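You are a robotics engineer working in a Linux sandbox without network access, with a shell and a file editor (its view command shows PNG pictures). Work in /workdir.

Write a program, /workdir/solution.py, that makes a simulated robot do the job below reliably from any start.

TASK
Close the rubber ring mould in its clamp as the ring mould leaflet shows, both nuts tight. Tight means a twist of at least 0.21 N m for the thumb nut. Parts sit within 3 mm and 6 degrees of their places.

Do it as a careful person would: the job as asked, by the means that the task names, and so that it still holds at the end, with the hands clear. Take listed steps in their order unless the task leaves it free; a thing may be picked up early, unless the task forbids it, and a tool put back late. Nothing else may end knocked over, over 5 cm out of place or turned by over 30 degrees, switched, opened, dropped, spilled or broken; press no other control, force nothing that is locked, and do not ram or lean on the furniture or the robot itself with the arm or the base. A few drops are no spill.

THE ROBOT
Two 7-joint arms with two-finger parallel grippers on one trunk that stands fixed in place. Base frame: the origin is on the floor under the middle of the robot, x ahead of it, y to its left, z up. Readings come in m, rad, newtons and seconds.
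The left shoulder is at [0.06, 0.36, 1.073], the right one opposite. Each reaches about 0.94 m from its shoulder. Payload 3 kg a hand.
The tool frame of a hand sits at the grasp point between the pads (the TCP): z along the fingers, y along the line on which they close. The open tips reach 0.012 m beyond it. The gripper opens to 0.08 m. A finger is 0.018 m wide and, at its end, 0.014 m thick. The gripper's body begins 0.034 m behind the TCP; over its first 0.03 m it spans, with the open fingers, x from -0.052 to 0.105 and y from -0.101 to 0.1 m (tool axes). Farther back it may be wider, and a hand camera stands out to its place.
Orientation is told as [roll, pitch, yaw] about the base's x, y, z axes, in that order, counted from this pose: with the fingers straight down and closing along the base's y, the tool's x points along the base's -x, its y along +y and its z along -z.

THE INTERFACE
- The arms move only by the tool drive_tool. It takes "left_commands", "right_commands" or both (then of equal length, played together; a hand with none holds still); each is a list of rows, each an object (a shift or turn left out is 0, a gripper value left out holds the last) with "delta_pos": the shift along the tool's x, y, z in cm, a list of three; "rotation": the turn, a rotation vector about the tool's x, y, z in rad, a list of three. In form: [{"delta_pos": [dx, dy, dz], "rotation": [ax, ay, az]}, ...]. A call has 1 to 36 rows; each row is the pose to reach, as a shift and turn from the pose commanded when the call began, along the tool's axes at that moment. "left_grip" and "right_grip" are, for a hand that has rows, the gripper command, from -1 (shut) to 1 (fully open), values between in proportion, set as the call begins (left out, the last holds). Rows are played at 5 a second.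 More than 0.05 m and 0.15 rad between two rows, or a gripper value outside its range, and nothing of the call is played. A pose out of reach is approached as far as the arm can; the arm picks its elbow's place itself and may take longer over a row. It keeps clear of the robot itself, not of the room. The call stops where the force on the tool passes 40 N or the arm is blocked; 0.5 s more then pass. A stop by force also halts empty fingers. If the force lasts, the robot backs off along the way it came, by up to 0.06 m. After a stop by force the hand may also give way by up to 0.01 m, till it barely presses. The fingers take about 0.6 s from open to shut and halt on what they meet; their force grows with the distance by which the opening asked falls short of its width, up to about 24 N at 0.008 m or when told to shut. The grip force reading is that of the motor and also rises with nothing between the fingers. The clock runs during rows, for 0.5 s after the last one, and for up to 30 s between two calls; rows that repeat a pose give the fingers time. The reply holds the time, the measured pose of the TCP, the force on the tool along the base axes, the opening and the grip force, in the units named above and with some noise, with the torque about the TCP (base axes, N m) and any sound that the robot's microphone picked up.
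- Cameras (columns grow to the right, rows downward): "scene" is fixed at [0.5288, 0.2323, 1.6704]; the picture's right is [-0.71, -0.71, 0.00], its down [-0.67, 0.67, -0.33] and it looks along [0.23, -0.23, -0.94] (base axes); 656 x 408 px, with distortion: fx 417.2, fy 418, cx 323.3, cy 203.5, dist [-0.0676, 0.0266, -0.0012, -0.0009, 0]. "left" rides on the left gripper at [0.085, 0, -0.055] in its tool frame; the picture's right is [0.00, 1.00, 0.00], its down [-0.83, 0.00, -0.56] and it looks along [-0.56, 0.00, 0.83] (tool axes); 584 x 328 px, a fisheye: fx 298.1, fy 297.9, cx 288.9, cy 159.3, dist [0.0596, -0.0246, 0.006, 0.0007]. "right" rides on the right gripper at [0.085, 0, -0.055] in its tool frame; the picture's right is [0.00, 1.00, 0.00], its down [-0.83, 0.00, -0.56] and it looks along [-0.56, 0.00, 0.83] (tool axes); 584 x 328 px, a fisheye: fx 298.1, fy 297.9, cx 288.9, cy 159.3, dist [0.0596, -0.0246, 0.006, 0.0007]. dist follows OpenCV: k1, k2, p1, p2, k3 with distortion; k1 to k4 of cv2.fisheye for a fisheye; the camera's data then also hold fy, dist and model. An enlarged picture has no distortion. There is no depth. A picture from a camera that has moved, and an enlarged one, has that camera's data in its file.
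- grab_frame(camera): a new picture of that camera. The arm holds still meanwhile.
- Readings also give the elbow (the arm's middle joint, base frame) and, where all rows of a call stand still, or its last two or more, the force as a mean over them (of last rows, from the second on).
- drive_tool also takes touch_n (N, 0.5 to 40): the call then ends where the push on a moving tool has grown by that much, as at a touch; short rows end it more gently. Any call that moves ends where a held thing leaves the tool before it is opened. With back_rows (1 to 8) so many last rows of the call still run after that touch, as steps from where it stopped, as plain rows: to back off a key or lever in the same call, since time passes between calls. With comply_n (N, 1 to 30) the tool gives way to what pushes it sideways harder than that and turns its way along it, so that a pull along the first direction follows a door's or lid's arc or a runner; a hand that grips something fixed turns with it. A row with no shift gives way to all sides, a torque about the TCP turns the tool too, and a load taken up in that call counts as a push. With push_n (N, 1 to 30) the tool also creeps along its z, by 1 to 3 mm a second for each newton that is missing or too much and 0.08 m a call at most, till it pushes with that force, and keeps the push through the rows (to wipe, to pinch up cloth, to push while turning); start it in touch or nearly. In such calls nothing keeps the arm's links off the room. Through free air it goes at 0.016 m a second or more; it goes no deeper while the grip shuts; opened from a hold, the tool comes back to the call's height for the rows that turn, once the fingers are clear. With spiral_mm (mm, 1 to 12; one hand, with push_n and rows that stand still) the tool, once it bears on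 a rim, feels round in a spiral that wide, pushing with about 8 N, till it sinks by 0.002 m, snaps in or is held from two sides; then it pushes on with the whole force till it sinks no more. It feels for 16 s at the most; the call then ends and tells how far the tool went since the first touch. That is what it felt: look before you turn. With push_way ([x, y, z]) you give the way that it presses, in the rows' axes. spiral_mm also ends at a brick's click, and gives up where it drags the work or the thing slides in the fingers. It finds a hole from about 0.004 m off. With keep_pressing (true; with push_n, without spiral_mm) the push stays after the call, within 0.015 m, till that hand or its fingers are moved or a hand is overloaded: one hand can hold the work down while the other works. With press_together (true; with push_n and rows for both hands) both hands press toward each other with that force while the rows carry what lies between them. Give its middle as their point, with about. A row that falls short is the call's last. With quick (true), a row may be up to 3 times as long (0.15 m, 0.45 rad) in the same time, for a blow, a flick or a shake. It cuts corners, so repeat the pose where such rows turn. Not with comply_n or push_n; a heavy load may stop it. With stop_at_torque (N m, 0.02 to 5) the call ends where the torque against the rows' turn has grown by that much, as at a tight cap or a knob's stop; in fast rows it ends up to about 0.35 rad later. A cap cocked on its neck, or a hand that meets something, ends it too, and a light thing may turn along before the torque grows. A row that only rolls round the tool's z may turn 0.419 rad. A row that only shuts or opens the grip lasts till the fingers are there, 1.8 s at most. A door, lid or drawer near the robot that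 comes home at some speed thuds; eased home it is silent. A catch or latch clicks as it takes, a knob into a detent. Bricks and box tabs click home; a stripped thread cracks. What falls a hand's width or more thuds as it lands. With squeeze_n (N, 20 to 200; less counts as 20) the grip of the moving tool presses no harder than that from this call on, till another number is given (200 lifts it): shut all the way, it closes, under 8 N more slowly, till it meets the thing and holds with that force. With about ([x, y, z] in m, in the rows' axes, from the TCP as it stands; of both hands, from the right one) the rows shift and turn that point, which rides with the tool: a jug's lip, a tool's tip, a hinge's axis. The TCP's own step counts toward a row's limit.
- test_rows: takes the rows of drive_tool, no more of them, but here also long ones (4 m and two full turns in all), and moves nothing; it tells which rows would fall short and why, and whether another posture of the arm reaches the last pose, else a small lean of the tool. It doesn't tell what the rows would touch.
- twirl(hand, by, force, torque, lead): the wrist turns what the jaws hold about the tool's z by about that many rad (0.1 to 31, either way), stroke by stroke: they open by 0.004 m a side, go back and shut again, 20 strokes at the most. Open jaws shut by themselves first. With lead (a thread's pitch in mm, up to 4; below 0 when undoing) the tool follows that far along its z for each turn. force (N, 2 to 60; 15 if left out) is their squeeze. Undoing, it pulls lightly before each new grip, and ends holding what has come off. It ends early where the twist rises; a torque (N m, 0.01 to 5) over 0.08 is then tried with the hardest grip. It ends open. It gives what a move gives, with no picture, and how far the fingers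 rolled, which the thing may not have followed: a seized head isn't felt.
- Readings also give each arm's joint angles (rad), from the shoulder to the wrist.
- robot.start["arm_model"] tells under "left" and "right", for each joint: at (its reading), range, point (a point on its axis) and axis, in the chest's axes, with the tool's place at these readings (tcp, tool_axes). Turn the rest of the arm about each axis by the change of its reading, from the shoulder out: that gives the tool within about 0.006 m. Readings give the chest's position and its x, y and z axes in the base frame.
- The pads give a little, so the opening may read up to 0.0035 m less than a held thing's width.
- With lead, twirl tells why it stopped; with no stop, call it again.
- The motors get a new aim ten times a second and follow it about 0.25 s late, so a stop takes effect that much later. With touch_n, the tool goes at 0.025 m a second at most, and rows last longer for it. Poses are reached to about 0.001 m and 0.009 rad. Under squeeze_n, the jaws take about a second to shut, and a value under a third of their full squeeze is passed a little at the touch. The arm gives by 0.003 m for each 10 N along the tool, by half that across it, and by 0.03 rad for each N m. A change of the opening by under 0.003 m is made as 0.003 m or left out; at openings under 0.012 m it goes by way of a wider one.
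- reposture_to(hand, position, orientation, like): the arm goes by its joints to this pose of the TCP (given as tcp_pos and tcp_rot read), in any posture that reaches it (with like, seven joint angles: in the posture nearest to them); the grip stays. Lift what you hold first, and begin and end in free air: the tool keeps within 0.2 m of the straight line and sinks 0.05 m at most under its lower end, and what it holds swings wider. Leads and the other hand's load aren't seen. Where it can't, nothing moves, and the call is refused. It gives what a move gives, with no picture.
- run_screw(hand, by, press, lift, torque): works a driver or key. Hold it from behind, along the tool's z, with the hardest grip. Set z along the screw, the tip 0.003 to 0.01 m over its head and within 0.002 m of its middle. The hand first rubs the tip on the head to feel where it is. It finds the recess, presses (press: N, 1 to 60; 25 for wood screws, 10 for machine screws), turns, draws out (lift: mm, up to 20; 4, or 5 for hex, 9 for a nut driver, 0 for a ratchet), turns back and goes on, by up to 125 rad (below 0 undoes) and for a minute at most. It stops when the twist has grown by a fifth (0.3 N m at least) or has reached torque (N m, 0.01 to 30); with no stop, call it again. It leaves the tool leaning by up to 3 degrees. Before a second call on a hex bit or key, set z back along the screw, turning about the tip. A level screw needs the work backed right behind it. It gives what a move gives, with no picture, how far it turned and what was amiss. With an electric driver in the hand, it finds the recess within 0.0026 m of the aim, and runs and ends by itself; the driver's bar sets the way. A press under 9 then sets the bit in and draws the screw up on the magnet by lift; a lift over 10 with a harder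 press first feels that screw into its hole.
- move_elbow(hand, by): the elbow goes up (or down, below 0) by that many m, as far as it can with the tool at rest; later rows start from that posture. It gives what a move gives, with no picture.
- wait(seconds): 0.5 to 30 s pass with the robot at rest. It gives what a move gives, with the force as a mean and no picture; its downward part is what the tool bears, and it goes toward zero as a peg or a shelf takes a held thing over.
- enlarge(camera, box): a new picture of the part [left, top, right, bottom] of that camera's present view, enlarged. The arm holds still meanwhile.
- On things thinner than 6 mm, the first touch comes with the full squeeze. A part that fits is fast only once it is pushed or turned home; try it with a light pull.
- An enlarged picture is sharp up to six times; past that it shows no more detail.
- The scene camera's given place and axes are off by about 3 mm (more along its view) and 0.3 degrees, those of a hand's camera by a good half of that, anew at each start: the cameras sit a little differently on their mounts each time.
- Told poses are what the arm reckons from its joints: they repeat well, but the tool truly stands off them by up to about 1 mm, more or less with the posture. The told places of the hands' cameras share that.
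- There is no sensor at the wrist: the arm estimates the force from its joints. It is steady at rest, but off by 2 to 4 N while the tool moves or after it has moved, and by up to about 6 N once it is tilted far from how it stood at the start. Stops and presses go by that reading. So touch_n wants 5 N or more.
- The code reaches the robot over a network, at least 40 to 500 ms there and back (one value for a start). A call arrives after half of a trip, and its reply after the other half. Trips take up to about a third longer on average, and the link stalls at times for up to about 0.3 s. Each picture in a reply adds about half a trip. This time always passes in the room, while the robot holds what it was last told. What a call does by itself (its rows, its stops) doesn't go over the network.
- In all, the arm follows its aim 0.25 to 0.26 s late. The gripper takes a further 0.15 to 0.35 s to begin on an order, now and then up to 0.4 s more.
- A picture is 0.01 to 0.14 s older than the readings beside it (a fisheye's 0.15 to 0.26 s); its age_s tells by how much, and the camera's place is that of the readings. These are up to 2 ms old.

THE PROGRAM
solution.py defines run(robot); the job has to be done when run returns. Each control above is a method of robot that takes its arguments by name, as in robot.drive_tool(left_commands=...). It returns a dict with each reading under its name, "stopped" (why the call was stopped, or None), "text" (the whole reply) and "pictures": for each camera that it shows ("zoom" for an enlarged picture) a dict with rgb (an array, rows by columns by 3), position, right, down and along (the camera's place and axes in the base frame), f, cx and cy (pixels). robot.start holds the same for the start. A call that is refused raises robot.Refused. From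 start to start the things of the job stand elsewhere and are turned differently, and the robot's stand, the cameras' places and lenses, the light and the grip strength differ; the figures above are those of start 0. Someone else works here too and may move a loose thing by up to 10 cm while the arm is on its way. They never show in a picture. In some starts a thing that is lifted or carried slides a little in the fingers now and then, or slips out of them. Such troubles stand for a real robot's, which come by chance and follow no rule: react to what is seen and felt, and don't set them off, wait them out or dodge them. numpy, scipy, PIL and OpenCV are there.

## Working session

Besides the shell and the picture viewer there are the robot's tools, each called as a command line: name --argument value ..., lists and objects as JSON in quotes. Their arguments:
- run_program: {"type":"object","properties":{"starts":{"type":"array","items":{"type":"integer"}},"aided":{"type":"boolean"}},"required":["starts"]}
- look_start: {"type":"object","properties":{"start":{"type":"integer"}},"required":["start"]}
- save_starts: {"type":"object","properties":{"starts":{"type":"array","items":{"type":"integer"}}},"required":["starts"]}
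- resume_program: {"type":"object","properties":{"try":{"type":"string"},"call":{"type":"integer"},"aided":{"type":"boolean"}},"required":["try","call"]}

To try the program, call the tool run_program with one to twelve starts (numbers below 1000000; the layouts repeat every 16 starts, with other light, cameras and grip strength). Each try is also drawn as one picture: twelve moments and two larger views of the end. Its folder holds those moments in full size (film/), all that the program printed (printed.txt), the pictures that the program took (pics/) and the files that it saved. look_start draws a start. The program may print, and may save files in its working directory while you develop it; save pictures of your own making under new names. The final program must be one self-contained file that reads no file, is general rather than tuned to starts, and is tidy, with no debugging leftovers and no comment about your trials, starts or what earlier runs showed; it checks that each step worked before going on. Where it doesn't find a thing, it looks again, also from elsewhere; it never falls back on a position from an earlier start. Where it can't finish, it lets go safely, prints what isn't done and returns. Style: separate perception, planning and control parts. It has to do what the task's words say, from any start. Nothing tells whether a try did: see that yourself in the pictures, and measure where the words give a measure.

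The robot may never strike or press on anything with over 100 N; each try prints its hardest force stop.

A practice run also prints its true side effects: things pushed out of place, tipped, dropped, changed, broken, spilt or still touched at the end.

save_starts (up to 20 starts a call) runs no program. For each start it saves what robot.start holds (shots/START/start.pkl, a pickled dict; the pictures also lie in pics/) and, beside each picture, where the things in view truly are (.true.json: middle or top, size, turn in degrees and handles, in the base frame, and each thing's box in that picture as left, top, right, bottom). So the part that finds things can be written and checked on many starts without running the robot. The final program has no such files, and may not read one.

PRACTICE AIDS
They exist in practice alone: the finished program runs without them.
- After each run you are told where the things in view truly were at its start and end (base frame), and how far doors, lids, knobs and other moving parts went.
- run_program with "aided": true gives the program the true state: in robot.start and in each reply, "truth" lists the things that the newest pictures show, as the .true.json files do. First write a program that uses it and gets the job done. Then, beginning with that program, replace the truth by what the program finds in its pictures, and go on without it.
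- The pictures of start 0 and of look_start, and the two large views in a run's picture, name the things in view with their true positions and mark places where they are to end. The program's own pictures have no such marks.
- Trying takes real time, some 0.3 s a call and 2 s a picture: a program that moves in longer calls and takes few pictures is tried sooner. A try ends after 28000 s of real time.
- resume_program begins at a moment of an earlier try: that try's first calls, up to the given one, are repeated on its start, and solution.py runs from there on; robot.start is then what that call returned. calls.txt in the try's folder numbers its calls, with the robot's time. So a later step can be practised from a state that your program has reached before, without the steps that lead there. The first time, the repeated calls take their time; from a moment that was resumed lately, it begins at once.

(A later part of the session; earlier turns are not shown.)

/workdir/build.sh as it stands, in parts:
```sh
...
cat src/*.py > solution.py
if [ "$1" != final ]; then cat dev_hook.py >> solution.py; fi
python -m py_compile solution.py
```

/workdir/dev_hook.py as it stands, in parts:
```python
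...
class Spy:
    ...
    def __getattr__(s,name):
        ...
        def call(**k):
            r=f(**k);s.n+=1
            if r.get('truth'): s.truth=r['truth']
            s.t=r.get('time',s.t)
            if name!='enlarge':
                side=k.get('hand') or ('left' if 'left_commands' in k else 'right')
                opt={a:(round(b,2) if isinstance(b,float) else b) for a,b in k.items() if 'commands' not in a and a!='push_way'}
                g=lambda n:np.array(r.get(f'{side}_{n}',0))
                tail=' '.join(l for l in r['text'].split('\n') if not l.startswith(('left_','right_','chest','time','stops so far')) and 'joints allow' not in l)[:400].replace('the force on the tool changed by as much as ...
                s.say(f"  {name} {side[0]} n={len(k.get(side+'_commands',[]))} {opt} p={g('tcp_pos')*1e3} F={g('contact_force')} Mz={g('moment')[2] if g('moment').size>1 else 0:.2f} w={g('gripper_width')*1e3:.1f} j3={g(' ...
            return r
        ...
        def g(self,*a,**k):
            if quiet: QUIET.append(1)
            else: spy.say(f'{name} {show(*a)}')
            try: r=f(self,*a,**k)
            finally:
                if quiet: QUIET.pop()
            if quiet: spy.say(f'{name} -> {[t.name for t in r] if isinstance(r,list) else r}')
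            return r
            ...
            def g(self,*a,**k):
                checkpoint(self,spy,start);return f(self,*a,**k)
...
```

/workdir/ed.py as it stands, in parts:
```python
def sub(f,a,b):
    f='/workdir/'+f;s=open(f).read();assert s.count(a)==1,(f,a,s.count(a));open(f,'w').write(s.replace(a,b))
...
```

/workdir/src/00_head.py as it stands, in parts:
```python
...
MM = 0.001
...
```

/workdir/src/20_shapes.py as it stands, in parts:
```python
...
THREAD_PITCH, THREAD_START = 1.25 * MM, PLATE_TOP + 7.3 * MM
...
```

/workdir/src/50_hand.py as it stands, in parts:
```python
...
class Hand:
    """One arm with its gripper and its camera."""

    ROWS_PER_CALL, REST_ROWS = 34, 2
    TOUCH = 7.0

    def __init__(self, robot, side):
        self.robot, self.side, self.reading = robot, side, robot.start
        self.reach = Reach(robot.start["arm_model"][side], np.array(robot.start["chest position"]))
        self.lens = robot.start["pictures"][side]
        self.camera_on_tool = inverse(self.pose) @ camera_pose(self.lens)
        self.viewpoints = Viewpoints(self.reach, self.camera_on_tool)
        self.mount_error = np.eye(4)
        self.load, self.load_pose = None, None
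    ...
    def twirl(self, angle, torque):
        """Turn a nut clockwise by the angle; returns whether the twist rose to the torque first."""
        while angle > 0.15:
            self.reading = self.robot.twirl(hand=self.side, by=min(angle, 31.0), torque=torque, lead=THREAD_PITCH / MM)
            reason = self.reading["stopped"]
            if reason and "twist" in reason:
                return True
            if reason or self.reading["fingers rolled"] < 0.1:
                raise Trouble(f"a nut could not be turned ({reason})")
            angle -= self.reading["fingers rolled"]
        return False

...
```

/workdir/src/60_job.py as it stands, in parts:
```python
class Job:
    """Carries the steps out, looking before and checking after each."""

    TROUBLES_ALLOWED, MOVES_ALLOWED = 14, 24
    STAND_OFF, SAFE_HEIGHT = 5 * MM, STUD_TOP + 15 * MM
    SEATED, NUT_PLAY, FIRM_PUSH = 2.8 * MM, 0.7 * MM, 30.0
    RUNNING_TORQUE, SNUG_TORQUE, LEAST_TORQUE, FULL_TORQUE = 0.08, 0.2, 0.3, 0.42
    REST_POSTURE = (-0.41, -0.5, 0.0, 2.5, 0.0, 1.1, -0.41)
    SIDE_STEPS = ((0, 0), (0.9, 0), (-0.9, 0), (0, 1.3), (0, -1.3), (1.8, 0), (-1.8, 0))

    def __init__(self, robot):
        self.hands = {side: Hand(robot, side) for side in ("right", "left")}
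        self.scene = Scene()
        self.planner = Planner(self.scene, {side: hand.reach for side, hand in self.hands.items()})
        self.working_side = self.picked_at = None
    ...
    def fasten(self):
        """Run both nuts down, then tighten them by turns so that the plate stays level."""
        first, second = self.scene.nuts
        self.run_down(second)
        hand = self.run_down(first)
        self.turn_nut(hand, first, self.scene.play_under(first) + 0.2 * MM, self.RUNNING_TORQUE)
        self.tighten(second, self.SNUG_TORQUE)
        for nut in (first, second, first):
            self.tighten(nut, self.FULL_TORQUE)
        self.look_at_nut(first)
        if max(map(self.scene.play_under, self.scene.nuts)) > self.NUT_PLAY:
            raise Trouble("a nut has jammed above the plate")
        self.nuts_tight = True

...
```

```bash
cd /workdir && python - <<'E'
from ed import *
f='src/50_hand.py'
sub(f,'''    TOUCH = 7.0
''','''    TOUCH, LIGHT_SQUEEZE, HARD_SQUEEZE = 7.0, 15.0, 60.0
''')
sub(f,'''        while angle > 0.15:
            self.reading = self.robot.twirl(hand=self.side, by=min(angle, 31.0), torque=torque, lead=THREAD_PITCH / MM)''','''        squeeze = self.HARD_SQUEEZE if torque > 0.1 else self.LIGHT_SQUEEZE
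        while angle > 0.15:
            self.reading = self.robot.twirl(hand=self.side, by=min(angle, 31.0), force=squeeze, torque=torque, lead=THREAD_PITCH / MM)''')
f='src/60_job.py'
sub(f,'for nut in (first, second, first):','for nut in (first, second) * 2:')
sub(f,'0.08, 0.2, 0.3, 0.42','0.08, 0.2, 0.32, 0.45')
sub('dev_hook.py',"w={g('gripper_width')*1e3:.1f} j3","w={g('gripper_width')*1e3:.1f}/{g('grip_force'):.0f} j3")
E
./build.sh; cat src/45_arm.py src/48_views.py; sed -n 60,247p src/30_fit.py
```

```text
# ======================================================================================
# Planning
# ======================================================================================

class Reach:
    """What one arm can reach, and the paths of its tool."""

    STRETCH_MARGIN = 0.009
    ROLL_MARGIN = 0.25

    def __init__(self, model, chest):
        points = np.array(model["point"]) + chest
        axes = np.array(model["axis"])
        start = make_pose(np.array(model["tcp"]) + chest, np.array(model["tool_axes"]).T)
        wrist = transform(inverse(start), points[5])
        self.shoulder = points[0]
        self.stretch = np.linalg.norm(points[3] - points[0]) + np.linalg.norm(points[5] - points[3])
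        self.wrist_back, self.wrist_aside = -wrist[2], np.hypot(*wrist[:2])
        self.roll_sense = -np.sign(axes[6] @ start[:3, 2])
        self.roll_zero = heading_of(wrist) - self.roll_sense * model["at"][6]
        self.roll_range = np.sort(self.roll_of_joint(np.array(model["range"][6])))

    def roll_of_joint(self, angle):
        return self.roll_zero + self.roll_sense * angle

    def _forearm(self, pose):
        """Roughly the forearm's direction, with the elbow up."""
        return unit(unit(pose[:3, 3] - self.wrist_back * pose[:3, 2] - self.shoulder) - 0.25 * UP)

    def _outward(self, pose):
        """The direction from the wrist to the tool's axis."""
        forearm, along = self._forearm(pose), pose[:3, 2]
        return unit(forearm - (forearm @ along) * along)

    def bend(self, pose):
        """The angle by which the tool points more steeply down than the forearm."""
        forearm, along = self._forearm(pose), pose[:3, 2]
        return np.arccos(forearm @ along) * np.sign(forearm[2] - along[2] + 0.2)

    def slack(self, pose):
        """How much farther the arm could still stretch at this pose."""
        wrist = pose[:3, 3] - self.wrist_back * pose[:3, 2] - self.wrist_aside * self._outward(pose)
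        return self.stretch - self.STRETCH_MARGIN - np.linalg.norm(wrist - self.shoulder)

    def roll(self, pose):
        """The last joint's turn at this pose, counted anticlockwise from above."""
        outward = self._outward(pose) @ pose[:3, :3]
        middle = self.roll_range.mean()
        return middle + wrapped(heading_of(-outward) - middle)

    def roll_slack(self, pose):
        roll = self.roll(pose)
        return min(roll - self.roll_range[0], self.roll_range[1] - roll) - self.ROLL_MARGIN

    def allows(self, pose):
        return self.slack(pose) > 0 and self.roll_slack(pose) > 0

    def _swing_and_twist(self, pose, roll):
        swing = swing_between(-UP, pose[:3, 2])
        twist = yaw_of(rotation(-swing) @ pose[:3, :3] @ FINGERS_DOWN)
        expected = heading_of(pose[:3, 3] - self.shoulder) + roll
        return np.append(swing, expected + wrapped(twist - expected))

    def path(self, start, roll, end, step, turn_step=0.12):
        """Poses from start, where the wrist has the given roll, to end; they ease in and out and roll the way that it allows."""
        travel = end[:3, 3] - start[:3, 3]
        slight = is_near(start, raised(end, -travel[2]), 0.03, 0.15)
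        first, last = self._swing_and_twist(start, roll), self._swing_and_twist(end, roll if slight else self.roll(end))
        length = max(np.linalg.norm(travel) / step, np.linalg.norm(last - first) / turn_step)
        count = int(np.ceil(length)) + (2 if length > 2 else 0) or 1
        pace = np.minimum(1, np.minimum(np.arange(count) + 1, count - np.arange(count)) / 3) if length > 2 else np.ones(count)
        pace = pace if pace.sum() >= length else np.insert(pace, count // 2, 1.0)
        poses = []
        for share in np.cumsum(pace) / pace.sum():
            turn = first + share * (last - first)
            poses.append(make_pose(start[:3, 3] + share * travel, rotation(turn[:3]) @ tool_axes(turn[3])))
        return poses


class Viewpoints:
    """Tool poses from which one hand's camera sees what is needed."""

    SURVEY_ROUNDS = ([(0.52, 0.16, 0.0, -0.48), (0.76, 0.16, 0.0, -0.30)],
                     [(0.86, 0.04, 0.0, -0.05), (0.60, 0.34, 0.0, -0.45), (0.60, -0.05, -0.5, -0.35)])

    def __init__(self, reach, camera_on_tool):
        self.reach, self.camera_on_tool = reach, camera_on_tool

    def aimed_at(self, target, distance, yaw, tilt=0.0):
        axes = tool_axes(yaw, tilt)
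        return make_pose(target - axes @ transform(self.camera_on_tool, (0, 0, distance)), axes)

    def usable(self, tool, terrain, skin):
        return (self.reach.slack(tool) > 8 * MM and self.reach.roll_slack(tool) > 0
                and terrain.clearances(transform(tool, skin))[2] > 10 * MM)

    def survey(self, round_number, height):
        outward = np.sign(self.reach.shoulder[1])
        tools = [self.aimed_at(np.array([x, outward * y, height - 0.43]), 0.44, outward * yaw, tilt)
                 for x, y, yaw, tilt in self.SURVEY_ROUNDS[round_number]]
        return [tool for tool in tools if self.reach.allows(tool)]

    def all_round(self, target, terrain):
        """Views of the target from all sides, in the order of the wrist's roll."""
        ahead = heading_of(target - self.reach.shoulder)
        rolls = np.linspace(self.reach.roll_range[0] + 0.55, self.reach.roll_range[1] - 0.55, 4)
        tools = [self.aimed_at(target, 0.19, ahead + roll) for roll in rolls]
        tools.insert(2, self.aimed_at(target, 0.24, ahead + rolls.mean(), -0.45))
        return [tool for tool in tools if self.usable(tool, terrain, hand_skin(FULL_OPENING))]

    def facing(self, target, normal, terrain):
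        """A view down onto the target from the side of the normal, or from the arm's own side; None if there is none."""
        ahead = heading_of(target - self.reach.shoulder if normal is None else -normal)
        tools = (self.aimed_at(target, 0.21, ahead + turn, tilt) for turn in (0, 0.4, -0.4, 0.7, -0.7) for tilt in (0.1, -0.1))
        return next((tool for tool in tools if self.usable(tool, terrain, hand_skin(FULL_OPENING))), None)

    def of_stack(self, scene, over, terrain, skin, blockers):
        """Near the tool pose over, the one that shows most of the stack past the hand and what it holds."""
        def worth(tool):
            view = View.imagined(tool @ self.camera_on_tool, [(solids, tool @ pose) for solids, pose in blockers])
            shown = len(visible_edges(view, shape, scene.clamp.pose, ()))
            return np.log(shown + 1) - 3 * np.linalg.norm(tool[:3, 3] - over[:3, 3])

        shape = scene.stack_shape()
        ahead, aside = (unit(over[:3, axis] * (1, 1, 0)) for axis in (0, 1))
        tools = [shifted(over, -back * ahead + side * aside + up * UP) for back in (0.0, 0.03, 0.06)
                 for side in (0.0, 0.06, -0.06, 0.11, -0.11) for up in (0.05, 0.08, 0.11)]
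        return max((tool for tool in tools if self.usable(tool, terrain, skin)), key=worth, default=raised(over, 0.08))


        slopes = (np.asarray(pixels) - self.centre) / self.focal
        rays = np.concatenate([slopes, np.ones_like(slopes[..., :1])], -1) @ self.camera[:3, :3].T
        return self.eye + rays * (z - self.eye[2]) / np.minimum(rays[..., 2:], -1e-3)

    def contains(self, pixels, border=4):
        return ((pixels > border) & (pixels < np.array(self.rgb.shape[1::-1]) - 1 - border)).all(-1)

    def sample(self, pixels, image=None):
        image = self.image if image is None else image
        flat = np.asarray(pixels, np.float32).reshape(-1, 2)
        padded = np.resize(flat, (int(np.ceil(len(flat) / 512)) or 1, 512, 2))
        values = cv2.remap(image, padded[..., 0], padded[..., 1], cv2.INTER_LINEAR, borderMode=cv2.BORDER_REPLICATE)
        return values.reshape(-1, *image.shape[2:])[:len(flat)].reshape(*np.shape(pixels)[:-1], *image.shape[2:])

    def hidden(self, points, things, margin):
        hidden = np.zeros(len(points), bool)
        for solids, pose in things:
            back = inverse(pose)
            eye, local = transform(back, self.eye), transform(back, points)
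            for solid in solids:
                hidden |= solid.hides(eye, local, margin)
        return hidden

    def clear_of(self, points, others):
        """Which points are in the picture, with neither the hand nor another thing before them."""
        return self.contains(self.project(points)) & ~self.hidden(points, list(others) + self.blockers, 0.8 * MM)

    def shadow_of(self, things, margin):
        """The pixels that the things cover."""
        mask = np.zeros(self.rgb.shape[:2], np.uint8)
        for solids, pose in things:
            for solid in solids:
                points = transform(pose, solid.grown(margin).skin(30 * MM))
                if self.local(points)[:, 2].min() > 0.02:
                    cv2.fillConvexPoly(mask, cv2.convexHull(self.project(points).round().astype(np.int32)), 1)
        return mask > 0

    @cached_property
    def unblocked(self):
        return ~self.shadow_of(self.blockers, 2 * MM)

    @cached_property
    def colours(self):
        """A mask for each colour that matters, with the camera's colour cast taken out by the table's blue."""
        def analysed(image):
            hue, saturation, value = np.moveaxis(cv2.cvtColor(image / 255, cv2.COLOR_RGB2HSV), -1, 0)
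            return hue, saturation, value, (hue > 190) & (hue < 240) & (saturation > 0.22)

        _, saturation, _, blue = analysed(self.image)
        plain = blue & (saturation > 0.3)
        tint = np.median(self.image[plain], 0) if plain.mean() > 0.1 else self.TABLE_TINT
        gains = np.clip(self.TABLE_TINT * tint.mean() / tint, 0.85, 1.18).astype(np.float32)
        hue, saturation, value, blue = analysed(self.image * gains)
        light = np.median(value[blue]) if blue.mean() > 0.02 else 0.45
        return {"table": blue,
                "pink": ((hue > 315) | (hue < 10)) & (saturation > 0.17) & (saturation < 0.6),
                "gold": (hue > 12) & (hue < 80) & (saturation > 0.3),
                "steel": (saturation < 0.22) & (value > 0.7 * light),
                "black": (saturation < 0.26) & (value < 0.9 * light)}

    def from_above(self, mask, z):
        """The mask laid onto the map's grid at height z, with NaN where the view shows nothing."""
        plane = np.array([[0, Grid.CELL, Grid.LOW[0] - self.eye[0]], [Grid.CELL, 0, Grid.LOW[1] - self.eye[1]],
                          [0, 0, z - self.eye[2]]])
        lens = np.array([[self.focal[0], 0, self.centre[0]], [0, self.focal[1], self.centre[1]], [0, 0, 1]])
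        return cv2.warpPerspective(np.where(self.unblocked, mask, np.nan).astype(np.float32),
                                   lens @ self.camera[:3, :3].T @ plane, Grid.SHAPE[::-1],
                                   flags=cv2.INTER_LINEAR | cv2.WARP_INVERSE_MAP, borderValue=np.nan)


def own_edges(view, shape, pose, others):
    eye = transform(inverse(pose), view.eye)
    edges = np.concatenate([shape.edges] + [side.flanks(eye) for side in shape.round_sides])
    points = transform(pose, edges[:, :3])
    facing = np.abs((unit(edges[:, :3] - eye) * edges[:, 3:]).sum(-1)) < 0.97
    return edges[facing & view.clear_of(points, others) & ~view.hidden(points, [(shape.solids, pose)], -0.25 * MM)]


def visible_edges(view, shape, pose, others):
    """The samples of the edges of the shape and its riders that the view shows, in the shape's own frame."""
    members = [(shape, np.eye(4)), *shape.riders]
    bodies = [(member.solids, pose @ offset) for member, offset in members]
    shown = []
    for index, (member, offset) in enumerate(members):
        edges = own_edges(view, member, pose @ offset, [*others, *bodies[:index], *bodies[index + 1:]])
        shown.append(np.hstack([transform(offset, edges[:, :3]), edges[:, 3:] @ offset[:3, :3].T]))
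    return np.concatenate(shown)


def share_shown(view, shape, pose, others):
    return len(visible_edges(view, shape, pose, others)) / len(shape.edges)


def projected_edges(view, edges, pose):
    """The edge samples as points, pixels and unit normals in the picture."""
    points = transform(pose, edges[:, :3])
    pixels = view.project(points)
    along = unit(view.project(points + 0.1 * MM * edges[:, 3:] @ pose[:3, :3].T) - pixels)
    return points, pixels, np.stack([-along[:, 1], along[:, 0]], -1)


def nearest_steps(view, pixels, normals, reach):
    """How far along each normal the colour steps most sharply, and how clear that step is (0 to 1)."""
    offsets = np.arange(-reach - 2, reach + 3)
    along = np.stack([normals[:, 1], -normals[:, 0]], -1)
    grid = (pixels[:, None, None] + offsets[None, :, None, None] * normals[:, None, None]
            + np.array([-2, 0, 2])[None, None, :, None] * along[:, None, None])
    profile = view.sample(grid).mean(2)
    steps = np.linalg.norm(profile[:, 2:] - profile[:, :-2], axis=-1)
    contrast = steps[:, 1:-1] / (profile[:, 2:-2].mean(-1) + 40)
    peaks = (steps[:, 1:-1] >= steps[:, :-2]) & (steps[:, 1:-1] > steps[:, 2:])
    merit = peaks * np.minimum(contrast, 0.5) * np.exp(-0.7 * (offsets[2:-2] / reach) ** 2)
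    rows, best = np.arange(len(pixels)), merit.argmax(1)
    before, peak, after = (steps[rows, best + k] for k in range(3))
    fraction = 0.5 * (before - after) / np.minimum(before - 2 * peak + after, -1e-6)
    clarity = peaks[rows, best] * np.clip((contrast[rows, best] - 0.035) / 0.1, 0, 1)
    return offsets[2:-2][best] + np.clip(fraction, -0.5, 0.5), clarity


def edge_equations(view, edges, pose, reach):
    """Pixel misfits of the edges, their weights, and their slopes for a step of the part and of the camera."""
    points, pixels, normals = projected_edges(view, edges, pose)
    local = view.local(points)
    reach = int(np.clip(reach * view.focal[0] / local[:, 2].mean(), 3, 30))
    misfits, clarity = nearest_steps(view, pixels, normals, reach)
    slope = normals * view.focal / local[:, 2:]
    slope = np.column_stack([slope, -(slope * local[:, :2]).sum(-1) / local[:, 2]])
    world = slope @ view.camera[:3, :3].T
    by_part = np.hstack([world, np.cross(points - pose[:3, 3], world)])
    by_camera = -np.hstack([slope, np.cross(local, slope)])
    return misfits, clarity, by_part, by_camera, reach


def solve_robustly(slopes, misfits, clarity, scale, prior_weights, prior_misfits):
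    """Least squares that discounts stray edges; all edges together count as a few dozen measurements."""
    step = np.zeros(slopes.shape[1])
    share = min(1.0, 60 / max(clarity.sum(), 1)) / 0.5 ** 2
    for width in (2 * scale, scale, scale):
        weights = share * clarity / (1 + ((misfits - slopes @ step) / width) ** 2) ** 2
        normal = (slopes * weights[:, None]).T @ slopes + prior_weights
        step = np.linalg.solve(normal, slopes.T @ (weights * misfits) + prior_weights @ prior_misfits)
    return step


def fit_pose(views, shape, pose, leeway, others=(), anchor=None, reach=2 * MM, axes=np.eye(3)):
    """Draw the shape's edges onto those in the views; leeway says how far the pose may leave the anchor.

    Leeway is three shifts and three turns along the given axes.
    Returns the pose and its support: the share of the visible edges that the pictures bear out.
    """
    anchor = pose if anchor is None else anchor
    frame = np.kron(np.eye(2), axes)
    prior = frame @ np.diag(np.asarray(leeway) ** -2.0) @ frame.T
    support = 0.0
    for stage in (1, 1, 0.6, 0.6, 0.3, 0.3, 0.2):
        shown = [(view, visible_edges(view, shape, pose, others)) for view in views]
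        equations = [edge_equations(view, edges, pose, stage * reach) for view, edges in shown if len(edges) > 8]
        if not equations:
            return pose, 0.0
        misfits, clarity, slopes = (np.concatenate([part[k] for part in equations]) for k in range(3))
        scale = max(1.2, 0.35 * max(part[4] for part in equations))
        step = solve_robustly(slopes, misfits, clarity, scale, prior, pose_difference(anchor, pose))
        support = float((np.minimum(2 * clarity, 1) * (np.abs(misfits - slopes @ step) < 1.3)).mean())
        pose = nudged(pose, step)
    return pose, support


def fit_mount(views, shape, pose, others):
    """The small shift and turn of the camera on its mount that makes all views of a part on the table agree.

    Returns it with the part's pose and the support that the views then give.
    """
    views, told, table = [copy.copy(view) for view in views], [view.camera for view in views], pose[2, 3]
    pose = fit_pose(views, shape, pose, ON_TABLE, others, reach=6 * MM)[0]
    mount = np.zeros(6)
    leeway = np.array([0.02, 0.02, 0.5 * MM, 1e-3, 1e-3, 0.3] + [1.5 * MM] * 3 + [0.003] * 3)
    for reach in (3.5, 3.5, 2, 2, 1, 1, 0.7, 0.7):
        equations = [edge_equations(view, visible_edges(view, shape, pose, others), pose, reach * MM) for view in views]
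        misfits, clarity, by_part, by_camera = (np.concatenate([part[k] for part in equations]) for k in range(4))
        slopes = np.hstack([by_part, by_camera])
        prior = np.concatenate([UP * (table - pose[2, 3]), swing_between(pose[:3, 2], UP), -mount])
        step = solve_robustly(slopes, misfits, clarity, 0.5 * equations[0][4], np.diag((0.25 * leeway) ** -2.0), prior)
        pose, mount = nudged(pose, step[:6]), mount + step[6:]
        for view, camera in zip(views, told):
            view.camera = camera @ nudged(np.eye(4), mount)
    return nudged(np.eye(4), mount), pose, np.median([fit_pose([view], shape, pose, ANY_HEIGHT, others)[1] for view in views])
```

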